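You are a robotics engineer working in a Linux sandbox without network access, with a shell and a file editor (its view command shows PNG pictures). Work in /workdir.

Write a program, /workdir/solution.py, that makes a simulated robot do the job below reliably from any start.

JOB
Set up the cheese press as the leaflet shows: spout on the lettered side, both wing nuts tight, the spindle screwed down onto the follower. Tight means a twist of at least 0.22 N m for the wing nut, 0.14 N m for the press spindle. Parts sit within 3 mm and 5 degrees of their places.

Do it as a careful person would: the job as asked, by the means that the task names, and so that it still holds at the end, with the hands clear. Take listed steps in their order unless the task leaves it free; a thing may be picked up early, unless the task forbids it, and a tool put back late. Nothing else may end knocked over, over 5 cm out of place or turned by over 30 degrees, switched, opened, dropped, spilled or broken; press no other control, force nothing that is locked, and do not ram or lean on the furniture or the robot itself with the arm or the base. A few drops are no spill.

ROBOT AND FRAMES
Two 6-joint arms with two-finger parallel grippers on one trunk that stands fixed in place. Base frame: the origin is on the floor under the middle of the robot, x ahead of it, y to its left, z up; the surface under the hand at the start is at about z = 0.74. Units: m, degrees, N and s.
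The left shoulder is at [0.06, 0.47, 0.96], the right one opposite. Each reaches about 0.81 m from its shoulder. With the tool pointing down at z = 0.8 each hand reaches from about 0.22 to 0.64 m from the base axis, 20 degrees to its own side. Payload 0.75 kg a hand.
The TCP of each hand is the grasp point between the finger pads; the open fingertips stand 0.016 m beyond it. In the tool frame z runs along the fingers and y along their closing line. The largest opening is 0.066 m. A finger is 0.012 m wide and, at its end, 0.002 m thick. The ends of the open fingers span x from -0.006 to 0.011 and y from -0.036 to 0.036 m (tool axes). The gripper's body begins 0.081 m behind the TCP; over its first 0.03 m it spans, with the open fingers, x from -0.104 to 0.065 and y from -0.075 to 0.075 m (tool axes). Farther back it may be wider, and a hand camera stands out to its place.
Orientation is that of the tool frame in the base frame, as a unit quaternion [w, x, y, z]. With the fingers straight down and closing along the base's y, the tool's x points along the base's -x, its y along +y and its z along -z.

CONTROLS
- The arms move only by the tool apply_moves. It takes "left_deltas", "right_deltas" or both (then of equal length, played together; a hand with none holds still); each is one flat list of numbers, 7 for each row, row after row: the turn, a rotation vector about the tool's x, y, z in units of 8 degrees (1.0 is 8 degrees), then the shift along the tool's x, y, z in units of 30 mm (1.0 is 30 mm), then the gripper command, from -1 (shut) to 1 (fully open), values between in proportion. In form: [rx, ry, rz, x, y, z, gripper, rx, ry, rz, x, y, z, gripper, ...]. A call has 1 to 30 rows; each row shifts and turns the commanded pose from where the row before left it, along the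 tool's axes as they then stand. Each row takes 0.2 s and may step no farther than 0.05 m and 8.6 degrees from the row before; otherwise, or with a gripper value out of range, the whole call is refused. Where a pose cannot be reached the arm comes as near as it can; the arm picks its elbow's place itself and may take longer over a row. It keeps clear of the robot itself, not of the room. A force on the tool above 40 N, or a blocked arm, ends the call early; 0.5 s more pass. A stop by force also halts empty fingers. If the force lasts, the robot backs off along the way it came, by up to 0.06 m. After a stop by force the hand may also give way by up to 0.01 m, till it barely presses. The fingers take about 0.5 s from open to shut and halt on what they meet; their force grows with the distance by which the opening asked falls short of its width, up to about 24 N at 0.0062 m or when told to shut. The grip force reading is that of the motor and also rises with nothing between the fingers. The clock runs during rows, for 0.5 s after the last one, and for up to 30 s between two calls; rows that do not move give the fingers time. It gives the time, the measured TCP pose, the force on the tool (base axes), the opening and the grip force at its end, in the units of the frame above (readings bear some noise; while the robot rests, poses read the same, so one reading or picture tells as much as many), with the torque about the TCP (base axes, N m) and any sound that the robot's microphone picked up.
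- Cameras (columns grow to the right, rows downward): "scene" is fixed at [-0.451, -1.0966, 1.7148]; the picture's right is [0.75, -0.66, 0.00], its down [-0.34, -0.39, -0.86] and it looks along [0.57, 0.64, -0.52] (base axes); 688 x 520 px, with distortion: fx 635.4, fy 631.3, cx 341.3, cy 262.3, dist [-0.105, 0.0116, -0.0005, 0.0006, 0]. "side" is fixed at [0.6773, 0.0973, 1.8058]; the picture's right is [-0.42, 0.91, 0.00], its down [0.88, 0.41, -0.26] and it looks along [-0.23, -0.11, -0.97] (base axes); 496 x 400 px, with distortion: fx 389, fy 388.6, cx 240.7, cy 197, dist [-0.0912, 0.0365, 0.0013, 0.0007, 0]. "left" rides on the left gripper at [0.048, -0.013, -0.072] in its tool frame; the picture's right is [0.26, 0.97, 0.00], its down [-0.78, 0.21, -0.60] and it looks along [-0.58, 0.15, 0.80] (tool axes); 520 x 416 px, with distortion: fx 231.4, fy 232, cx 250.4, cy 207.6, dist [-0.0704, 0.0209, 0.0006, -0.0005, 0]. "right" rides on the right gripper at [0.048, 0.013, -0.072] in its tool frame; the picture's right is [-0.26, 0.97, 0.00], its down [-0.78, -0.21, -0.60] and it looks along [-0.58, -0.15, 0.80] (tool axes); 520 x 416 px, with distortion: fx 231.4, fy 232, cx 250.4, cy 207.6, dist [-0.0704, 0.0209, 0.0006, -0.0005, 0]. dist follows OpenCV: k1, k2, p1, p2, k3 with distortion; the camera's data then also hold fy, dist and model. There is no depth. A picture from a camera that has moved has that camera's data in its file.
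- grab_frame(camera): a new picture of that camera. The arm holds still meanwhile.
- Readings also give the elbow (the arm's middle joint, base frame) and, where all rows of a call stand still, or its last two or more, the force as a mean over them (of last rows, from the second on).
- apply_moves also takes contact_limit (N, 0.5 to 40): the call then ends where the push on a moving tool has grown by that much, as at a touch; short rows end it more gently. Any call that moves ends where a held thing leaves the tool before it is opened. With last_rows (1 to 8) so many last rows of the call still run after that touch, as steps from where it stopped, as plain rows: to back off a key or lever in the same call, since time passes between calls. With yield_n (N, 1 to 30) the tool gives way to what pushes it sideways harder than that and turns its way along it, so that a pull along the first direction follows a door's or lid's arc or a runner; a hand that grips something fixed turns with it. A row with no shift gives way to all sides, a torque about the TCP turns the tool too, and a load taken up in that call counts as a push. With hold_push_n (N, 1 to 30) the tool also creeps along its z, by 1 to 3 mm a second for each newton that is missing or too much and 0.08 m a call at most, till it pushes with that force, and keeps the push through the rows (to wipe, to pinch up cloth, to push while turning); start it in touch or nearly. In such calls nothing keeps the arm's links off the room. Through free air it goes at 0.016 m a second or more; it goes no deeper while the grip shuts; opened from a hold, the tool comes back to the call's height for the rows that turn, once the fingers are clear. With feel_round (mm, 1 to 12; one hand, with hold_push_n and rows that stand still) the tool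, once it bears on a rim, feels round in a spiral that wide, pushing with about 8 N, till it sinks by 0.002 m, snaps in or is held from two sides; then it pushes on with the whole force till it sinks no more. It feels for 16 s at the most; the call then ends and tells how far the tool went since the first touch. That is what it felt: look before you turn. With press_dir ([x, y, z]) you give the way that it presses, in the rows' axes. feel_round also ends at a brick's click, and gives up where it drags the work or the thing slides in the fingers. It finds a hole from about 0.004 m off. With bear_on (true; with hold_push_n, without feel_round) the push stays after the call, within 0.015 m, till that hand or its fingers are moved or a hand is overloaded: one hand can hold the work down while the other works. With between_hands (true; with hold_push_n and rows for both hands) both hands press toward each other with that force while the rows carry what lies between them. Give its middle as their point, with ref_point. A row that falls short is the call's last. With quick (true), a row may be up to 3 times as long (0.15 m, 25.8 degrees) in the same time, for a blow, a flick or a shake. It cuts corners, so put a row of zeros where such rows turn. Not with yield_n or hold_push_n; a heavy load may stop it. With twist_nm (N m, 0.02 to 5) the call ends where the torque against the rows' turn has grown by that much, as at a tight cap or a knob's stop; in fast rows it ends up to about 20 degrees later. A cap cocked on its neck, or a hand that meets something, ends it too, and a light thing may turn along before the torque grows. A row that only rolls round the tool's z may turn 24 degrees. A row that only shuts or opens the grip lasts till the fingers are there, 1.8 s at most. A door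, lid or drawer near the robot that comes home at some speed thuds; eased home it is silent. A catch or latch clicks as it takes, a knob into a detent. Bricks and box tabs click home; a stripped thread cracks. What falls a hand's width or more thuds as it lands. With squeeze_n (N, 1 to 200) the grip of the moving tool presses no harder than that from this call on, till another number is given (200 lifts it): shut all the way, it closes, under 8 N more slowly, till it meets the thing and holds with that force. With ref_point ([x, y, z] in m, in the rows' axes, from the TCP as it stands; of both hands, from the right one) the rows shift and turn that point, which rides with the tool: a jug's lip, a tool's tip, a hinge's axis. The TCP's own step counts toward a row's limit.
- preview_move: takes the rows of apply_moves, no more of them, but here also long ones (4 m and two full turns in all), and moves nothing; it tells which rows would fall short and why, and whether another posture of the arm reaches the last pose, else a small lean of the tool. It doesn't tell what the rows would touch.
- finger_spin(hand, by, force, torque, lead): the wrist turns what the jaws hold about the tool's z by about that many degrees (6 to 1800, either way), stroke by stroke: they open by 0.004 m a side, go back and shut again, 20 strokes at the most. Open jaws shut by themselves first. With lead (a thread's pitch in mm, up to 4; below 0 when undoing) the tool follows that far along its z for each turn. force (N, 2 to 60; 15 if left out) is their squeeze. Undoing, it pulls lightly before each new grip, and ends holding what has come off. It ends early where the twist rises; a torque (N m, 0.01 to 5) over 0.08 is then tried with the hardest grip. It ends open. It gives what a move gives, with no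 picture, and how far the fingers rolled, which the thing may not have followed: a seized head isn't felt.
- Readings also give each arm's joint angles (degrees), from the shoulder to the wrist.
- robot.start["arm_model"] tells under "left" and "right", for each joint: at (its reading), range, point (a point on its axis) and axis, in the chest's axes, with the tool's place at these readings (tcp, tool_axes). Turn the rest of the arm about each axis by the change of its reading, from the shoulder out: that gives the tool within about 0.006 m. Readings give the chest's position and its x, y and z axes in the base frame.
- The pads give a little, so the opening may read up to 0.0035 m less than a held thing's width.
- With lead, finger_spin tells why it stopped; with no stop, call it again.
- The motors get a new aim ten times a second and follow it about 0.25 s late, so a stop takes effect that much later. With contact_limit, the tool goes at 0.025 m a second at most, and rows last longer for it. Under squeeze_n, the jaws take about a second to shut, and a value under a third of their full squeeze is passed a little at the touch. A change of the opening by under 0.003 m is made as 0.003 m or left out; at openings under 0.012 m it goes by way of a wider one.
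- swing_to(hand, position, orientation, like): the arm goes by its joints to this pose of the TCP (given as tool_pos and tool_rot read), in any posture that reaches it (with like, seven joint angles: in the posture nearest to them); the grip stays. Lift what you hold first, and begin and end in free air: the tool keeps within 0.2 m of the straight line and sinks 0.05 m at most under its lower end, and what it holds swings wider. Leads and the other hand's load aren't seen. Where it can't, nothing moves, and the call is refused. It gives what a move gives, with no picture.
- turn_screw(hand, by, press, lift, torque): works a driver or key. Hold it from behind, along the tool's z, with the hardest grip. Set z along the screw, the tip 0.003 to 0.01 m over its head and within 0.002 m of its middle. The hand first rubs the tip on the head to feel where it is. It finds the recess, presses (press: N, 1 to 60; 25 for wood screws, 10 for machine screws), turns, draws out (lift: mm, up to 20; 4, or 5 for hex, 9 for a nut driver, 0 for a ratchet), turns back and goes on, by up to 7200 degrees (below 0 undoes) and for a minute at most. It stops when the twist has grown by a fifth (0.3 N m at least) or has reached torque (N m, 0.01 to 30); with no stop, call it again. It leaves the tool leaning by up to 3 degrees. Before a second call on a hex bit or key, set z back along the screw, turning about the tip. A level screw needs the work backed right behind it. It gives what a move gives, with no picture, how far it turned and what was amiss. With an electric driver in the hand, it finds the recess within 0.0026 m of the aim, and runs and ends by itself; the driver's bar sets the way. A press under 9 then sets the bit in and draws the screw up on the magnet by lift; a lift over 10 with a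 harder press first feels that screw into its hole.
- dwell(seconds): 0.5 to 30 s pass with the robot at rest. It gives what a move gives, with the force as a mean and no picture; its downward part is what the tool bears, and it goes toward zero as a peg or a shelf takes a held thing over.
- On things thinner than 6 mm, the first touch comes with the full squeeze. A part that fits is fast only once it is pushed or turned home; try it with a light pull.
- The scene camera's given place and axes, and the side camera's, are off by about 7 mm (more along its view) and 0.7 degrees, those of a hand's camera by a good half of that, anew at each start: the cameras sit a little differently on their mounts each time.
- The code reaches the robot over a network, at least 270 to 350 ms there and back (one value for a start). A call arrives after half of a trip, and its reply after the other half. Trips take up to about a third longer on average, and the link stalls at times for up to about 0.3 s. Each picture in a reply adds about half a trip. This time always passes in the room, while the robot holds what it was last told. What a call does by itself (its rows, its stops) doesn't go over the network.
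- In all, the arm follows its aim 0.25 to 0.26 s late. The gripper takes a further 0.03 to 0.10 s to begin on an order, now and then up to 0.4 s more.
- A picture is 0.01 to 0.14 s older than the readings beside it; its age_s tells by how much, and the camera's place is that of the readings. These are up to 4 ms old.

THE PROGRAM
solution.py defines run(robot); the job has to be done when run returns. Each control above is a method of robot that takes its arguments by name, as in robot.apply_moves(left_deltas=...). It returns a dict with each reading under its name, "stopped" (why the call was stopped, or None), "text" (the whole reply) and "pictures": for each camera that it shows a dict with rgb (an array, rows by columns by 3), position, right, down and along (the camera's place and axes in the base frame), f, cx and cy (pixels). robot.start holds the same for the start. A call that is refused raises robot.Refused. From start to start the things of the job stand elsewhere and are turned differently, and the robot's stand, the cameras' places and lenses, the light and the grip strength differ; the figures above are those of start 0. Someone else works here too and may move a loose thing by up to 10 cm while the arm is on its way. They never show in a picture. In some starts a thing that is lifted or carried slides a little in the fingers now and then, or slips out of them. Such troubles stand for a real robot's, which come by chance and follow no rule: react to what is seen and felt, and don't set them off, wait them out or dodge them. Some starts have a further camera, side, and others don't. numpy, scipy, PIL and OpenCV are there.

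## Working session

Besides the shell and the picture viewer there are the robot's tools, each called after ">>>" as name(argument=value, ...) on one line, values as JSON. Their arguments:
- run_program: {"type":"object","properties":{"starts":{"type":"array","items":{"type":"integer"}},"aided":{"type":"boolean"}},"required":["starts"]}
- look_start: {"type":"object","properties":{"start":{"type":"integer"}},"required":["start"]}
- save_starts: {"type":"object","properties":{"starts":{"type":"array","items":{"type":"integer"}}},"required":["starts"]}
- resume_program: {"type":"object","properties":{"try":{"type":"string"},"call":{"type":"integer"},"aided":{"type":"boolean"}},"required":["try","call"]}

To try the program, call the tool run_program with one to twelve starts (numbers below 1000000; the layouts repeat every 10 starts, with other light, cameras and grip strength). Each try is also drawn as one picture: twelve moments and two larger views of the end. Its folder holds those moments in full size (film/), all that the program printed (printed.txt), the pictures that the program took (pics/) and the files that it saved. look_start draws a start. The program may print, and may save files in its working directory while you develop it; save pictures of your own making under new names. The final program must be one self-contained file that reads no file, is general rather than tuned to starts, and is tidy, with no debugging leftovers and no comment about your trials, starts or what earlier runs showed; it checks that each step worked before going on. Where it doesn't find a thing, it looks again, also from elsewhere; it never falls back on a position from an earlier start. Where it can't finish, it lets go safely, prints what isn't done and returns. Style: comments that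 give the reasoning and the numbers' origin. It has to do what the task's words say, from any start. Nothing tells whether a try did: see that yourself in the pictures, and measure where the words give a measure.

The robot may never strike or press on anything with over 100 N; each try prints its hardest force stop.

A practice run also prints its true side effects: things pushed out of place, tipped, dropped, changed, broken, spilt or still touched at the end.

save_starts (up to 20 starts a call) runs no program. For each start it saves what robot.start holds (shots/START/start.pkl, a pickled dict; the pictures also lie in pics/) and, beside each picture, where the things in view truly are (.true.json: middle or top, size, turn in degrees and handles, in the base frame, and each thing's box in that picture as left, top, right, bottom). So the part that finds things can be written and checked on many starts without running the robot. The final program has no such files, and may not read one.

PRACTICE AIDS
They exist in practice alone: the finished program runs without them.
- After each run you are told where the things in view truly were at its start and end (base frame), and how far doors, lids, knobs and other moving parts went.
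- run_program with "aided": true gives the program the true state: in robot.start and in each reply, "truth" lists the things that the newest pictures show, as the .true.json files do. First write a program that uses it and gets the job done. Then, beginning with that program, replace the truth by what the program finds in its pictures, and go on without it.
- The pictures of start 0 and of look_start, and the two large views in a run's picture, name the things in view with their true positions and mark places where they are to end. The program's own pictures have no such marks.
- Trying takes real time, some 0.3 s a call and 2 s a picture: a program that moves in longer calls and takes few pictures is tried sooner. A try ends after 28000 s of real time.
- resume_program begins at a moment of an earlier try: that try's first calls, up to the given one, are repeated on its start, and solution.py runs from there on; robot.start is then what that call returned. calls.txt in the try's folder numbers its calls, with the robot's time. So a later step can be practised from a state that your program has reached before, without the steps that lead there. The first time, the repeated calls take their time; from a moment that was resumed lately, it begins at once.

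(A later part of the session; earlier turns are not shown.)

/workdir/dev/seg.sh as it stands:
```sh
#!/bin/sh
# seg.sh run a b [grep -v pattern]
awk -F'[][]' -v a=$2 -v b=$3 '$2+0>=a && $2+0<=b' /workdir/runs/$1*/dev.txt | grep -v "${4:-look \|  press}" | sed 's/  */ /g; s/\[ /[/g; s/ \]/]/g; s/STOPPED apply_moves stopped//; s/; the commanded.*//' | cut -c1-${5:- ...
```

```bash
cd /workdir; dev/seg.sh 021_start31 317 515 "look \|peck" 130 | head -100
```

```text
[317] plan []
[317] t 669.4
[317] CHECKPOINT near call 317
[317] TAKE tube right lean 8 [15.4685 41.94 63.9512 -0.1416 66.7045 11.6234]
[329]  in row 7 (right hand): the held thing left the tool
[329] TROUBLE the tube slipped out of the fingers
[339] TAKE tube right lean 8 [15.035 41.5799 64.4231 1.3707 66.2308 2.6072]
[349] took 0.0185 [0.4 0. -1.2] [-0.1 -0.3 0.]
[356] at tube 214.1 [8.3 6.5 4.] 0.0185 TRUE [0.429, -0.114] z213-338 yaw-62 tilt0
[359] at tube 206.4 [7.5 7.4 8.] 0.0185 TRUE [0.427, -0.114] z205-330 yaw-61 tilt1
[362] at tube 206.3 [7.5 7.3 7.3] 0.0185 TRUE [0.431, -0.117] z205-330 yaw-61 tilt0
[365] at tube 204.9 [7.5 7.6 6.1] 0.0185 TRUE [0.428, -0.113] z204-328 yaw-61 tilt1
[368] at tube 206.5 [8.3 7.2 8.4] 0.0185 TRUE [0.428, -0.112] z205-330 yaw-60 tilt1
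[371] at tube 206.3 [7.4 7.1 6.4] 0.0185 TRUE [0.429, -0.116] z205-330 yaw-60 tilt1
[374] at tube 204.5 [7.8 8.4 7.1] 0.0185 TRUE [0.428, -0.113] z204-328 yaw-60 tilt0
[375] press [-0.4 -0.5 17.3] 3.3 [6.7 6. 10.1] 0.0185
[376] press [-0.8 -1. 16.2] 7.0 [-2.9 -2.7 3.2] 0.0185
[377] press [-0.8 -1.3 15.5] 10.8 [1.8 0.9 11.9] 0.0185
[379] at tube 201.5 [1.8 0.9 11.9] 0.0185 TRUE [0.427, -0.114] z200-325 yaw-59 tilt1
[379] pressed [-0.7 0.4 -4.1] [0.8 -0.6 0.]
[383] at tube 201.5 [7.7 7.2 5.6] 0.0185 TRUE [0.428, -0.114] z201-325 yaw-59 tilt0
[386] at tube 201.8 [7.7 9.1 6.7] 0.0185 TRUE [0.429, -0.114] z201-326 yaw-59 tilt1
[387] press [0.4 -1.3 15.7] 3.9 [6.9 6.7 9.9] 0.0185
[388] press [-0.2 -1.6 15.7] 8.1 [6.8 5.1 12.3] 0.0185
[389] press [-1.1 -1.8 15.5] 12.2 [1.7 0.8 12.7] 0.0185
[391] at tube 201.4 [1.7 0.8 12.7] 0.0185 TRUE [0.427, -0.115] z200-325 yaw-59 tilt1
[391] pressed [-0.6 0.1 -4.2] [0.8 -0.7 -0.1]
[395] at tube 201.5 [8.6 8.7 4.9] 0.0185 TRUE [0.429, -0.113] z200-325 yaw-59 tilt1
[396] press [0.5 -0.7 15.5] 4.0 [6.9 6. 10.3] 0.0185
[397] press [0.1 -1.1 15.5] 8.2 [7. 6.2 13.3] 0.0185
[398] press [-1. -1.9 15.4] 12.3 [1.8 1.5 11.3] 0.0185
[400] at tube 201.2 [1.8 1.5 11.3] 0.0185 TRUE [0.427, -0.115] z200-325 yaw-59 tilt1
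[400] pressed [-0.5 0.1 -4.4] [0.8 -0.6 -0.2]
[404] at tube 201.4 [8.2 7.8 5.2] 0.0185 TRUE [0.429, -0.113] z200-325 yaw-59 tilt1
[405] press [-0.2 -0.5 15.6] 4.1 [7. 5.4 10.9] 0.0185
[406] press [-0.6 -0.9 15.6] 8.3 [7.3 5.3 13.6] 0.0185
[407] press [-1.3 -1.8 15.2] 12.3 [0.2 -0.7 11.1] 0.0185
[409] at tube 201.1 [0.2 -0.7 11.1] 0.0185 TRUE [0.427, -0.115] z200-325 yaw-59 tilt1
[409] pressed [-1.2 -0.3 -4.5] [0.7 -0.6 -0.]
[413] at tube 201.3 [8.5 6.8 6.1] 0.0185 TRUE [0.428, -0.114] z200-325 yaw-59 tilt1
[414] press [-0.3 -1.4 15.5] 4.1 [6.7 6. 9.4] 0.0185
[415] press [-0.4 -1.5 15.4] 8.2 [6.1 4.1 13.] 0.0185
[416] press [-0.9 -1.8 15.2] 12.3 [-0.3 -0.1 11.5] 0.0185
[418] at tube 201.3 [-0.3 -0.1 11.5] 0.0185 TRUE [0.427, -0.115] z200-325 yaw-59 tilt1
[418] pressed [-1. -0.3 -4.3] [0.7 -0.6 -0.2]
[422] at tube 201.3 [8.8 8.5 5.1] 0.0185 TRUE [0.429, -0.114] z200-325 yaw-59 tilt1
[425] at tube 201.2 [8.4 8.2 5.7] 0.0185 TRUE [0.429, -0.114] z200-325 yaw-59 tilt1
[428] at tube 201.5 [7.9 10.2 4.9] 0.0187 TRUE [0.429, -0.115] z200-325 yaw-59 tilt1
[429] press [0.6 -1.2 15.3] 3.9 [6.8 5.9 10.] 0.0185
[430] press [-0.5 -1.3 15.3] 8.1 [6.4 5.3 13.6] 0.0185
[431] press [-1.6 -2.1 14.9] 12.1 [-3.1 -3.2 8.7] 0.0185
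[433] at tube 201.1 [-3.1 -3.2 8.7] 0.0185 TRUE [0.427, -0.115] z200-325 yaw-59 tilt1
[433] pressed [-1.6 -0.4 -4.5] [0.8 -0.7 -0.3]
[437] at tube 201.7 [8.8 9.4 5.6] 0.0185 TRUE [0.429, -0.113] z200-325 yaw-59 tilt2
[440] at tube 201.6 [7.8 10.1 6.1] 0.0187 TRUE [0.43, -0.114] z200-326 yaw-59 tilt2
[443] at tube 201.6 [6.7 11.3 5.8] 0.0189 TRUE [0.432, -0.114] z200-326 yaw-59 tilt4
[446] at tube 202.0 [7.7 10.2 6.6] 0.0189 TRUE [0.431, -0.111] z200-326 yaw-60 tilt4
[449] at tube 202.2 [5.8 9.5 5.4] 0.0191 TRUE [0.433, -0.112] z200-326 yaw-60 tilt5
[452] at tube 199.7 [3.9 9.4 4.2] 0.0196 TRUE [0.435, -0.113] z200-326 yaw-60 tilt7
[455] at tube 203.7 [5.4 7.4 3.3] 0.0193 TRUE [0.429, -0.113] z201-326 yaw-58 tilt2
[458] at tube 203.7 [2.6 8.5 3.6] 0.0193 TRUE [0.433, -0.112] z201-327 yaw-62 tilt5
[459] press [-2.4 3.7 16.2] 3.5 [2.5 4.6 10.1] 0.0187
[460] press [-3.4 3.6 15.2] 7.3 [1.6 4.2 13.7] 0.0187
[461] press [-4.3 2.5 13.6] 10.9 [0.3 3.3 17.3] 0.0185
[463] at tube 199.7 [0.3 3.3 17.3] 0.0185 TRUE [0.425, -0.112] z198-324 yaw-61 tilt4
[463] pressed [-4.5 5.2 -5.9] [1.4 -0.7 1.3]
[468] at tube 200.8 [-3. -4. -3.7] 0.0396 TRUE [0.425, -0.112] z197-323 yaw-61 tilt4
[475] press [0.7 0.8 163.7] 4.0 [7.6 5.9 8.2] 0.0115
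[476] press [-0.1 0.6 163.8] 8.2 [6.3 5.8 11.] 0.0117
[477] press [-2.4 -0.1 163.6] 12.3 [3.9 5.7 14.7] 0.0119
[478] press [-4.3 0. 163.2] 16.4 [-3.7 -1.2 13.9] 0.0119
[479] press [-5.8 0.7 162.8] 20.4 [-7. -3.2 14.2] 0.0121
[480] press [-5.2 1.5 157.1] 21.9 [-6.9 -3.3 15.7] 0.0121
[481] press [-3.2 1.4 153.9] 24.6 [3.1 4.2 24.5] 0.0121
[482] press [-0.6 -2. 149.4] 26.7 [2.3 3.9 25.1] 0.0119
[483] press [1.3 -4.4 145.4] 29.0 [1.2 0.8 27.9] 0.0117
[484] press [2.9 -2.5 145.2] 33.1 [7.7 6.2 38.9] 0.0117
[485]  in row 3 (right hand): the force on the tool passed its limit at 40 N (the readings are from after the stop)
[485] press [3. -1.7 145.3] 37.3 [4.6 4. 4.7] 0.0117
[490] at tube 181.4 [-2.2 -1.9 -2.6] 0.0661 TRUE [0.426, -0.114] z179-305 yaw-60 tilt2
[490] seated tube [0.4 0.4 146.4] [-1.7 -1.9 62.1] TRUE [0.426, -0.114] z179-305 yaw-60 tilt2
[490] TROUBLE the tube sits 146.4 mm too high
[501] press [0.5 -0.2 146.5] 4.2 [5.8 5.1 7.8] 0.0124
[502] press [0.3 -0.5 146.4] 8.3 [6.5 5.4 13.] 0.0124
[503] press [-0.9 -1.5 146.4] 12.5 [4.4 5.4 15.2] 0.0124
[504] press [-2. -2.2 146.1] 16.5 [-1.2 -1.4 12.4] 0.0124
[505] press [-2.2 -2.5 145.9] 20.6 [-4.8 -4.9 14.9] 0.0124
[506] press [-2.1 -2.4 145.7] 24.8 [-7.4 -6.5 18.4] 0.0124
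[507] press [-1.6 -1.5 145.6] 28.9 [-9.9 -8.1 20.8] 0.0124
[508] press [-1.6 -0.8 145.4] 33.0 [-0.1 -0.3 31.1] 0.0124
[509] press [-2.1 -0.4 145.2] 37.1 [-7.5 -6.7 30.] 0.0124
[514] at tube 181.3 [-0.9 -0.4 -1.5] 0.0661 TRUE [0.425, -0.114] z179-305 yaw-61 tilt3
[514] seated tube [0.7 0.4 146.2] [-2.4 -2.8 62.2] TRUE [0.425, -0.114] z179-305 yaw-61 tilt3
[514] TROUBLE the tube sits 146.3 mm too high
```

```bash
cd /workdir; wc -l src/*.py dev/e10.py dev/tail.py; cat src/a_geometry.py src/b_shapes.py
```

```text
   130 src/a_geometry.py
   261 src/b_shapes.py
   265 src/c_view.py
   234 src/d_hand.py
   163 src/e_find.py
   100 src/f_scene.py
   242 src/f_sight.py
    85 src/g_skills.py
   104 src/h_drag.py
    58 src/i_parts.py
   154 src/j_job.py
   151 src/k_press.py
    37 src/l_run.py
    73 dev/e10.py
    66 dev/tail.py
  2123 total
"""Sets up the cheese press with two soft arms and their hand cameras."""
import contextlib
import functools
import itertools
from collections import namedtuple

import cv2
import numpy as np
from scipy.spatial import ConvexHull, cKDTree
from scipy.spatial.transform import Rotation

# ---------------------------------------------------------------- geometry
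# Poses are 4x4 matrices. A twist is a small shift (m) and turn (rad) in one 6-vector.

X, Y, Z = np.eye(3)
TABLE = 0.74
inv = np.linalg.inv
norm = np.linalg.norm


class Trouble(Exception):
    """A step did not work; the text says what was seen."""


def shift(*offset):
    pose = np.eye(4)
    pose[:3, 3] = np.ravel(offset)
    return pose


def turn(axis, degrees):
    pose = np.eye(4)
    pose[:3, :3] = cv2.Rodrigues(np.radians(degrees) * np.asarray(axis, float))[0]
    return pose


def raised(pose, height):
    return shift(0, 0, height) @ pose


def place(pose, points):
    return points @ pose[:3, :3].T + pose[:3, 3]


def nudged(pose, twist):
    """The pose shifted, and turned about its own origin, in the axes that it is given in."""
    result = turn(twist[3:], np.degrees(1)) @ pose
    result[:3, 3] = pose[:3, 3] + twist[:3]
    return result


def twist_between(start, end):
    return np.r_[end[:3, 3] - start[:3, 3], Rotation.from_matrix(end[:3, :3] @ start[:3, :3].T).as_rotvec()]


def cross_matrix(v):
    return np.array([[0, -v[2], v[1]], [v[2], 0, -v[0]], [-v[1], v[0], 0]])


def spread(mm, degrees):
    """Standard deviations of a twist; each argument is one number or one for each axis."""
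    return np.r_[np.ones(3) * mm / 1000, np.ones(3) * np.radians(degrees)]


def heading(vector):
    return np.degrees(np.arctan2(vector[1], vector[0]))


def angle_between(a, b):
    return np.degrees(np.arctan2(norm(np.cross(a, b)), a @ b))


def wrapped(degrees, period=360):
    return (degrees + period / 2) % period - period / 2


def pointing(azimuth, lean, roll=0):
    """A tool that points down, leans by so much towards the azimuth and is then rolled about its fingers."""
    return turn(Z, azimuth) @ turn(Y, 180 - lean) @ turn(Z, roll)


# -------------------------------------------------------------- kinematics
# Link lengths and joint ranges are those of robot.start["arm_model"]. The six angles are waist, shoulder,
# elbow, forearm roll, wrist pitch and wrist roll. The left arm reads its three roll joints with the other sign.

SHOULDER = {'left': np.array([0.06, 0.47, 0.96]), 'right': np.array([0.06, -0.47, 0.96])}
JOINT_SIGN = {'left': np.array([-1, 1, 1, -1, 1, -1]), 'right': np.ones(6)}
JOINT_AXES = (Z, Y, Y, Z, Y, Z)
LINKS = np.array([[0, 0, 0], [0.06, 0, 0.3], [0, 0, 0.3], [0, 0, 0], [0, 0, 0], [0, 0, 0.1997]])
# Some degrees inside the ranges. Elbow and wrist pitch also stay off their stretched, singular positions.
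JOINT_LOW = np.array([-120, -90, 30, -165, 12, -168])
JOINT_HIGH = np.array([120, 66, 165, 165, 120, 168])


def chain(side, angles):
    """The joints' axes, a point on each, and the tool's pose."""
    pose, axes, points = shift(SHOULDER[side]), [], []
    for axis, angle, link in zip(JOINT_AXES, angles, LINKS):
        axes.append(pose[:3, :3] @ axis)
        points.append(pose[:3, 3])
        pose = pose @ turn(axis, angle) @ shift(link)
    return np.array(axes), np.array(points), pose


def joint_angles(side, tool):
    """The angles with the elbow up and the wrist bent down, or None beyond the arm's reach."""
    upper, fore = norm(LINKS[1]), norm(LINKS[2])
    wrist = place(tool, -LINKS[5]) - SHOULDER[side]
    cosine = (wrist @ wrist - upper ** 2 - fore ** 2) / (2 * upper * fore)
    if abs(cosine) > 1:
        return None
    bend, crook = np.arccos(cosine), np.arctan2(LINKS[1, 0], LINKS[1, 2])
    lean = np.arctan2(norm(wrist[:2]), wrist[2]) - np.arctan2(fore * np.sin(bend), upper + fore * cosine)
    rest = (turn(Z, heading(wrist)) @ turn(Y, np.degrees(lean + bend))).T @ tool
    return np.r_[heading(wrist), np.degrees([lean - crook, bend + crook]), heading(rest[:2, 2]),
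                 angle_between(rest[:3, 2], Z), heading([-rest[2, 0], rest[2, 1]])]


def gravity_torques(side, angles):
    """Rough N m on each joint from upper arm, forearm and gripper; they only scale the sag."""
    axes, points, tool = chain(side, angles)
    masses = ((0.8, 0.3 * points[1] + 0.7 * points[2], 1), (0.75, 0.4 * points[2] + 0.6 * points[3], 2),
              (0.9, place(tool, np.array([-0.01, 0, -0.115])), 5))
    torques = np.zeros(6)
    for mass, centre, last in masses:
        lever = centre - points[:last + 1]
        torques[:last + 1] += 9.81 * mass * (lever[:, 0] * axes[:last + 1, 1] - lever[:, 1] * axes[:last + 1, 0])
    return torques


# ------------------------------------------------------------------ shapes

class Shape:
    """A rigid thing made of convex blocks and upright rings, with points along the edges that pictures show."""

    def __init__(self, step):
        self.step = step
        self.edge_points = self.edge_ways = self.skin = np.zeros((0, 3))
        self.blocks, self.rings, self.rounding = [], [], None

    def _edges(self, points, ways, seen):
        self.skin = np.vstack([self.skin, points])
        if seen:
            self.edge_points = np.vstack([self.edge_points, points])
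            self.edge_ways = np.vstack([self.edge_ways, ways])

    def line(self, start, end, seen=True):
        way = np.subtract(end, start)
        count = max(2, round(norm(way) / self.step))
        self._edges(start + np.outer((np.arange(count) + 0.5) / count, way), np.tile(way / norm(way), (count, 1)), seen)
        return self

    def circle(self, z, radius, x=0, y=0, seen=True):
        angles = np.linspace(0, 2 * np.pi, max(12, int(2 * np.pi * radius / self.step)), endpoint=False)
        out = np.c_[np.cos(angles), np.sin(angles), 0 * angles]
        self._edges([x, y, z] + radius * out, np.cross(Z, out), seen)
        return self

    def block(self, *layers, seen=True):
        """The convex body through these polygons, which have equally many corners."""
        layers = np.array(layers, float)
        for start, end in itertools.chain(zip(layers.reshape(-1, 3), np.roll(layers, 1, 1).reshape(-1, 3)),
                                          zip(layers[:-1].reshape(-1, 3), layers[1:].reshape(-1, 3))):
            self.line(start, end, seen)
        self.skin = np.vstack([self.skin, *layers])
        self.blocks.append(np.unique(ConvexHull(layers.reshape(-1, 3)).equations.round(7), axis=0))
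        return self

    def box(self, xs, ys, zs, seen=True):
        corners = (xs[0], ys[0]), (xs[1], ys[0]), (xs[1], ys[1]), (xs[0], ys[1])
        return self.block(*[[(x, y, z) for x, y in corners] for z in zs], seen=seen)

    def ring(self, zs, radius, bore=0, x=0, y=0, rims=(True, True), seen=True):
        for z, rim in zip(zs, rims):
            for r in filter(None, (radius, bore)):
                self.circle(z, r, x, y, seen and rim)
        for out in (X, Y, -X, -Y):
            self.line([x, y, zs[0]] + radius * out, [x, y, zs[1]] + radius * out, seen=False)
        self.rings.append((x, y, *zs, radius, bore, seen))
        return self

    def without(self, test):
        keep = ~test(*self.edge_points.T)
        self.edge_points, self.edge_ways = self.edge_points[keep], self.edge_ways[keep]
        return self

    def outline(self, eye):
        """Edge points and their directions, with the rings' outlines as they are seen from the eye."""
        points, ways = [self.edge_points], [self.edge_ways]
        for x, y, low, high, radius, _, seen in self.rings:
            if seen:
                count = max(2, round((high - low) / self.step))
                towards = np.arctan2(eye[1] - y, eye[0] - x)
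                half = np.arccos(min(1, radius / (np.hypot(eye[0] - x, eye[1] - y) + 1e-9)))
                for angle in (towards - half, towards + half):
                    foot = [x + radius * np.cos(angle), y + radius * np.sin(angle), low]
                    points.append(foot + np.outer((np.arange(count) + 0.5) / count, (high - low) * Z))
                    ways.append(np.tile(Z, (count, 1)))
        return np.vstack(points), np.vstack(ways)

    def rounded(self, points, ways, eye):
        """Moves the points on the first block's edges to where these show if they are rounded off."""
        if not self.rounding:
            return points
        planes = self.blocks[0]
        out = (abs(points @ planes[:, :3].T + planes[:, 3]) < 1e-6) @ planes[:, :3]
        grazing = np.cross(ways, eye - points)
        grazing *= np.sign((grazing * out).sum(1, keepdims=True)) / norm(grazing, axis=1, keepdims=True)
        shows = np.where((grazing * out).sum(1, keepdims=True) > 1, grazing, out / np.sqrt(2))
        return points + self.rounding * (shows - out) * (norm(out, axis=1, keepdims=True) > 1.2)

    def hides(self, points, eye, grow=-0.0002):
        """Which points have the shape, grown by so much, between themselves and the eye."""
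        way = eye - points + 1e-9
        hidden = np.zeros(len(points), bool)
        for planes in self.blocks:
            rate = way @ planes[:, :3].T
            cut = (grow - planes[:, 3] - points @ planes[:, :3].T) / rate
            hidden |= np.where(rate > 0, cut, 1).min(1, initial=1) > np.where(rate < 0, cut, 0).max(1, initial=0)
        flat = (way[:, :2] ** 2).sum(1)
        for x, y, low, high, radius, bore, _ in self.rings:
            ends = (np.array([[low - grow], [high + grow]]) - points[:, 2]) / way[:, 2]
            out = points[:, :2] - [x, y]
            nearest = -(out * way[:, :2]).sum(1) / flat
            miss = (out ** 2).sum(1) / flat - nearest ** 2
            outer, inner = (np.sqrt(np.maximum(r ** 2 / flat - miss, 0)) for r in (radius + grow, max(bore - grow, 0)))
            enter = np.maximum(np.maximum(ends.min(0), 0), nearest - outer)
            leave = np.minimum(np.minimum(ends.max(0), 1), nearest + outer)
            hidden |= (leave > enter) & ((not bore) | (enter < nearest - inner) | (leave > nearest + inner))
        return hidden

    def distance(self, points):
        """How far the nearest of the points is outside (below 0: inside); a little too low at corners."""
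        least = [(points @ planes[:, :3].T + planes[:, 3]).max(1).min() for planes in self.blocks]
        for x, y, low, high, radius, bore, _ in self.rings:
            out = np.hypot(points[:, 0] - x, points[:, 1] - y)
            across = np.maximum(out - radius, bore - out) if bore else out - radius
            least.append(np.maximum(across, np.maximum(low - points[:, 2], points[:, 2] - high)).min())
        return min(least)

    def done(self):
        self.middle = (self.skin.min(0) + self.skin.max(0)) / 2
        self.radius = norm(self.skin - self.middle, axis=1).max()
        return self


def clearance(shape, pose, other, other_pose, enough=0.03):
    apart = norm(place(pose, shape.middle) - place(other_pose, other.middle)) - shape.radius - other.radius
    if apart > enough:
        return apart
    relative = inv(other_pose) @ pose
    return min(other.distance(place(relative, shape.skin)), shape.distance(place(inv(relative), other.skin)))


# The parts' sizes, measured in close pictures. Each has its origin in the middle of its underside, z up.
ROD_X, ROD_TOP, ROD_RADIUS = 0.095, 0.2055, 0.004
BASE_HALF, BASE_TOP = (0.12, 0.08), 0.035
TUBE_LENGTH, BAR_HEIGHT, WASHER_HEIGHT, SPINDLE_LENGTH = 0.124, 0.02, 0.004, 0.074
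BOARD_TOP, SPOUT_LENGTH = 0.01, 0.1046
BOARD_HALF, STANDS, STAND_TOP = (0.11, 0.09), ((-0.08, -0.057), (-0.01, -0.057)), 0.02
PLATES = {'base': (BASE_HALF, BASE_TOP), 'board': (BOARD_HALF, BOARD_TOP)}
SIGNS = (-1, 1)


def both(half):
    return -half, half


def base_shape():
    """It stands on hidden feet. The lettering, and so the spout, is on the side of -y. Rods and pegs taper."""
    shape = Shape(0.006).box(both(BASE_HALF[0]), both(BASE_HALF[1]), (0.005, BASE_TOP))
    shape.rounding = 0.0025
    for sign in SIGNS:
        shape.ring((BASE_TOP, 0.2015), ROD_RADIUS, x=sign * ROD_X, rims=(True, False))
        shape.ring((0.2015, ROD_TOP), 0.003, x=sign * ROD_X, seen=False)
        for other in SIGNS:
            shape.ring((BASE_TOP, 0.043), 0.0038, x=sign * 0.0475, y=other * 0.0475, rims=(True, False))
            shape.ring((0.043, 0.047), 0.002, x=sign * 0.0475, y=other * 0.0475, seen=False)
    return shape


def tip_shape():
    """A rod's threaded end, with the origin at its top."""
    shape = Shape(0.002).ring((-0.025, -0.003), 0.0039, rims=(False, False))
    return shape.ring((-0.003, 0), 0.0029, seen=False).circle(0, 0.0029)


def tray_shape():
    """A round dish with four nubs that centre the mold; its wall is open towards the spout, along -y."""
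    shape = Shape(0.004).ring((0.002, 0.0198), 0.062, 0.0588, rims=(False, True)).circle(0.0018, 0.062)
    for sign in SIGNS:
        shape.box((sign * 0.0112, sign * 0.0137), (-SPOUT_LENGTH, -0.06), (0.0018, 0.02))
        for other in SIGNS:
            shape.ring((0.003, 0.0095), 0.0028, x=sign * 0.037, y=other * 0.037, rims=(False, False))
    shape.without(lambda x, y, z: (abs(x) < 0.016) & (y < 0) & (y > -0.0621))
    return shape.ring((0, 0.003), 0.061, seen=False).box(both(0.0137), (-SPOUT_LENGTH, -0.06), (0.0018, 0.003), seen=False)


def mold_shape():
    """It is filled with curd up to 58 mm."""
    shape = Shape(0.005).ring((0.058, 0.085), 0.048, 0.0448, rims=(False, True)).circle(0.0016, 0.048)
    return shape.ring((0, 0.0584), 0.048, rims=(False, False)).circle(0.0584, 0.0445)


def follower_shape():
    shape = Shape(0.004).ring((0, 0.008), 0.0435).ring((0.008, 0.0425), 0.0178, rims=(True, False))
    return shape.ring((0.0425, 0.045), 0.0155, seen=False).circle(0.045, 0.0155)


def crossbar_shape():
    shape = Shape(0.005).box(both(0.115), both(0.017), (0, BAR_HEIGHT))
    for x, radius in ((-ROD_X, 0.0045), (ROD_X, 0.0045), (0, 0.0068), (0, 0.011)):
        shape.circle(BAR_HEIGHT, radius, x)
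    return shape


def nut_shape():
    """The wings lie along x."""
    shape = Shape(0.0025).ring((0, 0.0146), 0.0081, 0.004)
    wing = (0.008, 0.0037), (0.0209, 0.0101), (0.0226, 0.0209), (0.0148, 0.0228), (0.008, 0.014)
    for sign in SIGNS:
        shape.block(*[[(sign * x, y, z) for x, z in wing] for y in both(0.0014)])
    return shape


def spindle_shape():
    """A plain pilot, the thread, and an eight-sided knob with flats that face x and y."""
    shape = Shape(0.003).ring((0, 0.003), 0.003, rims=(True, False)).ring((0.003, 0.026), 0.0042, rims=(False, False))
    shape.ring((0.026, 0.0535), 0.0052, rims=(False, False))
    corners = np.array([place(turn(Z, 22.5 + 45 * k), X) for k in range(8)]) / np.cos(np.radians(22.5))
    knob = (0.0535, 0.0145), (0.0571, 0.0205), (0.071, 0.0205), (SPINDLE_LENGTH, 0.0173)
    return shape.block(*[corners * half + z * Z for z, half in knob])


def board_shape():
    """The parts board with the spindle's holder, the two stands that the washers lie on and the tubes' pegs."""
    shape = Shape(0.007).box(both(BOARD_HALF[0]), both(BOARD_HALF[1]), (0, BOARD_TOP))
    shape.box((0.052, 0.088), (0.032, 0.068), (BOARD_TOP, 0.045)).circle(0.045, 0.007, 0.07, 0.05)
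    for x, y in STANDS:
        shape.box((x - 0.005, x + 0.005), (y - 0.013, y + 0.013), (BOARD_TOP, STAND_TOP), seen=False)
        shape.ring((BOARD_TOP, 0.038), 0.0035, x=x, y=0.055, seen=False)
    return shape


def leaflet_shape():
    """An A3 sheet that leans back on its stand; the origin is the middle of its foot."""
    shape = Shape(0.012).block(*[[(x, 0, 0), (x, 0.134, 0.265), (x, 0.193, 0)] for x in both(0.21)])
    return shape.without(lambda x, y, z: y > 0.51 * z + 0.002)


SHAPES = {kind: shape.done() for kind, shape in {
    'base': base_shape(), 'tip': tip_shape(), 'tray': tray_shape(), 'mold': mold_shape(), 'follower': follower_shape(),
    'tube': Shape(0.004).ring((0, TUBE_LENGTH), 0.01, 0.0043), 'crossbar': crossbar_shape(),
    'washer': Shape(0.002).ring((0, WASHER_HEIGHT), 0.013, 0.00436), 'nut': nut_shape(),
    'spindle': spindle_shape(), 'board': board_shape(), 'leaflet': leaflet_shape()}.items()}

# A finger in the tool frame as (z, x from, x to, thickness), from the hand pictures and the robot's description.
TIP, PAD_X = 0.0162, 0.003  # where the fingers end, and their middle there
FINGER = (TIP, -0.0013, 0.0087, 0.002), (-0.02, -0.0145, 0.0155, 0.0172), (-0.07, -0.032, 0.027, 0.04)
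# The finger's edges that the hand camera sees against the room; y counts outwards from the pad.
FINGER_EDGES = (((0.0087, -0.0001, 0.0165), (-0.0013, -0.0004, 0.0158)),
                ((-0.0013, -0.0004, 0.0158), (-0.0233, 0.0057, -0.045)),
                ((0.0087, -0.0001, 0.0165), (0.0155, 0.0172, -0.02)))


@functools.lru_cache(100)
def fingers_shape(gap):
    shape = Shape(0.006)
    for sign in SIGNS:
        shape.block(*[[(x, sign * (gap / 2 + y), z) for x, y in ((back, 0), (front, 0), (front, thick), (back, thick))]
                      for z, back, front, thick in FINGER], seen=False)
    return shape.done()


def finger_edges(gap):
    shape = Shape(0.003)
    for sign, ends in itertools.product(SIGNS, FINGER_EDGES):
        shape.line(*[np.array([x, sign * (gap / 2 + y), z]) for x, y, z in ends])
    return shape.done()


# The gripper behind the fingers: rail, motor, the bracket on one side and the camera on the other.
GRIPPER = (Shape(0.012).box(both(0.035), both(0.075), (-0.14, -0.07)).box(both(0.04), both(0.04), (-0.23, -0.14))
           .box((-0.11, -0.03), both(0.035), (-0.16, -0.1)).box((0.03, 0.07), both(0.035), (-0.11, -0.058)).done())

# What belongs to the robot's place: its platform, the arms' feet, and the wall behind the table.
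PLATFORM_EDGE = 0.185
ROOM = (Shape(1).box((-0.4, PLATFORM_EDGE), both(0.6), (0.5, 0.81)).box((0.92, 1.2), both(1), (0.5, 2))
        .ring((0.8, 1.02), 0.09, 0, *SHOULDER['left'][:2]).ring((0.8, 1.02), 0.09, 0, *SHOULDER['right'][:2]).done())
```

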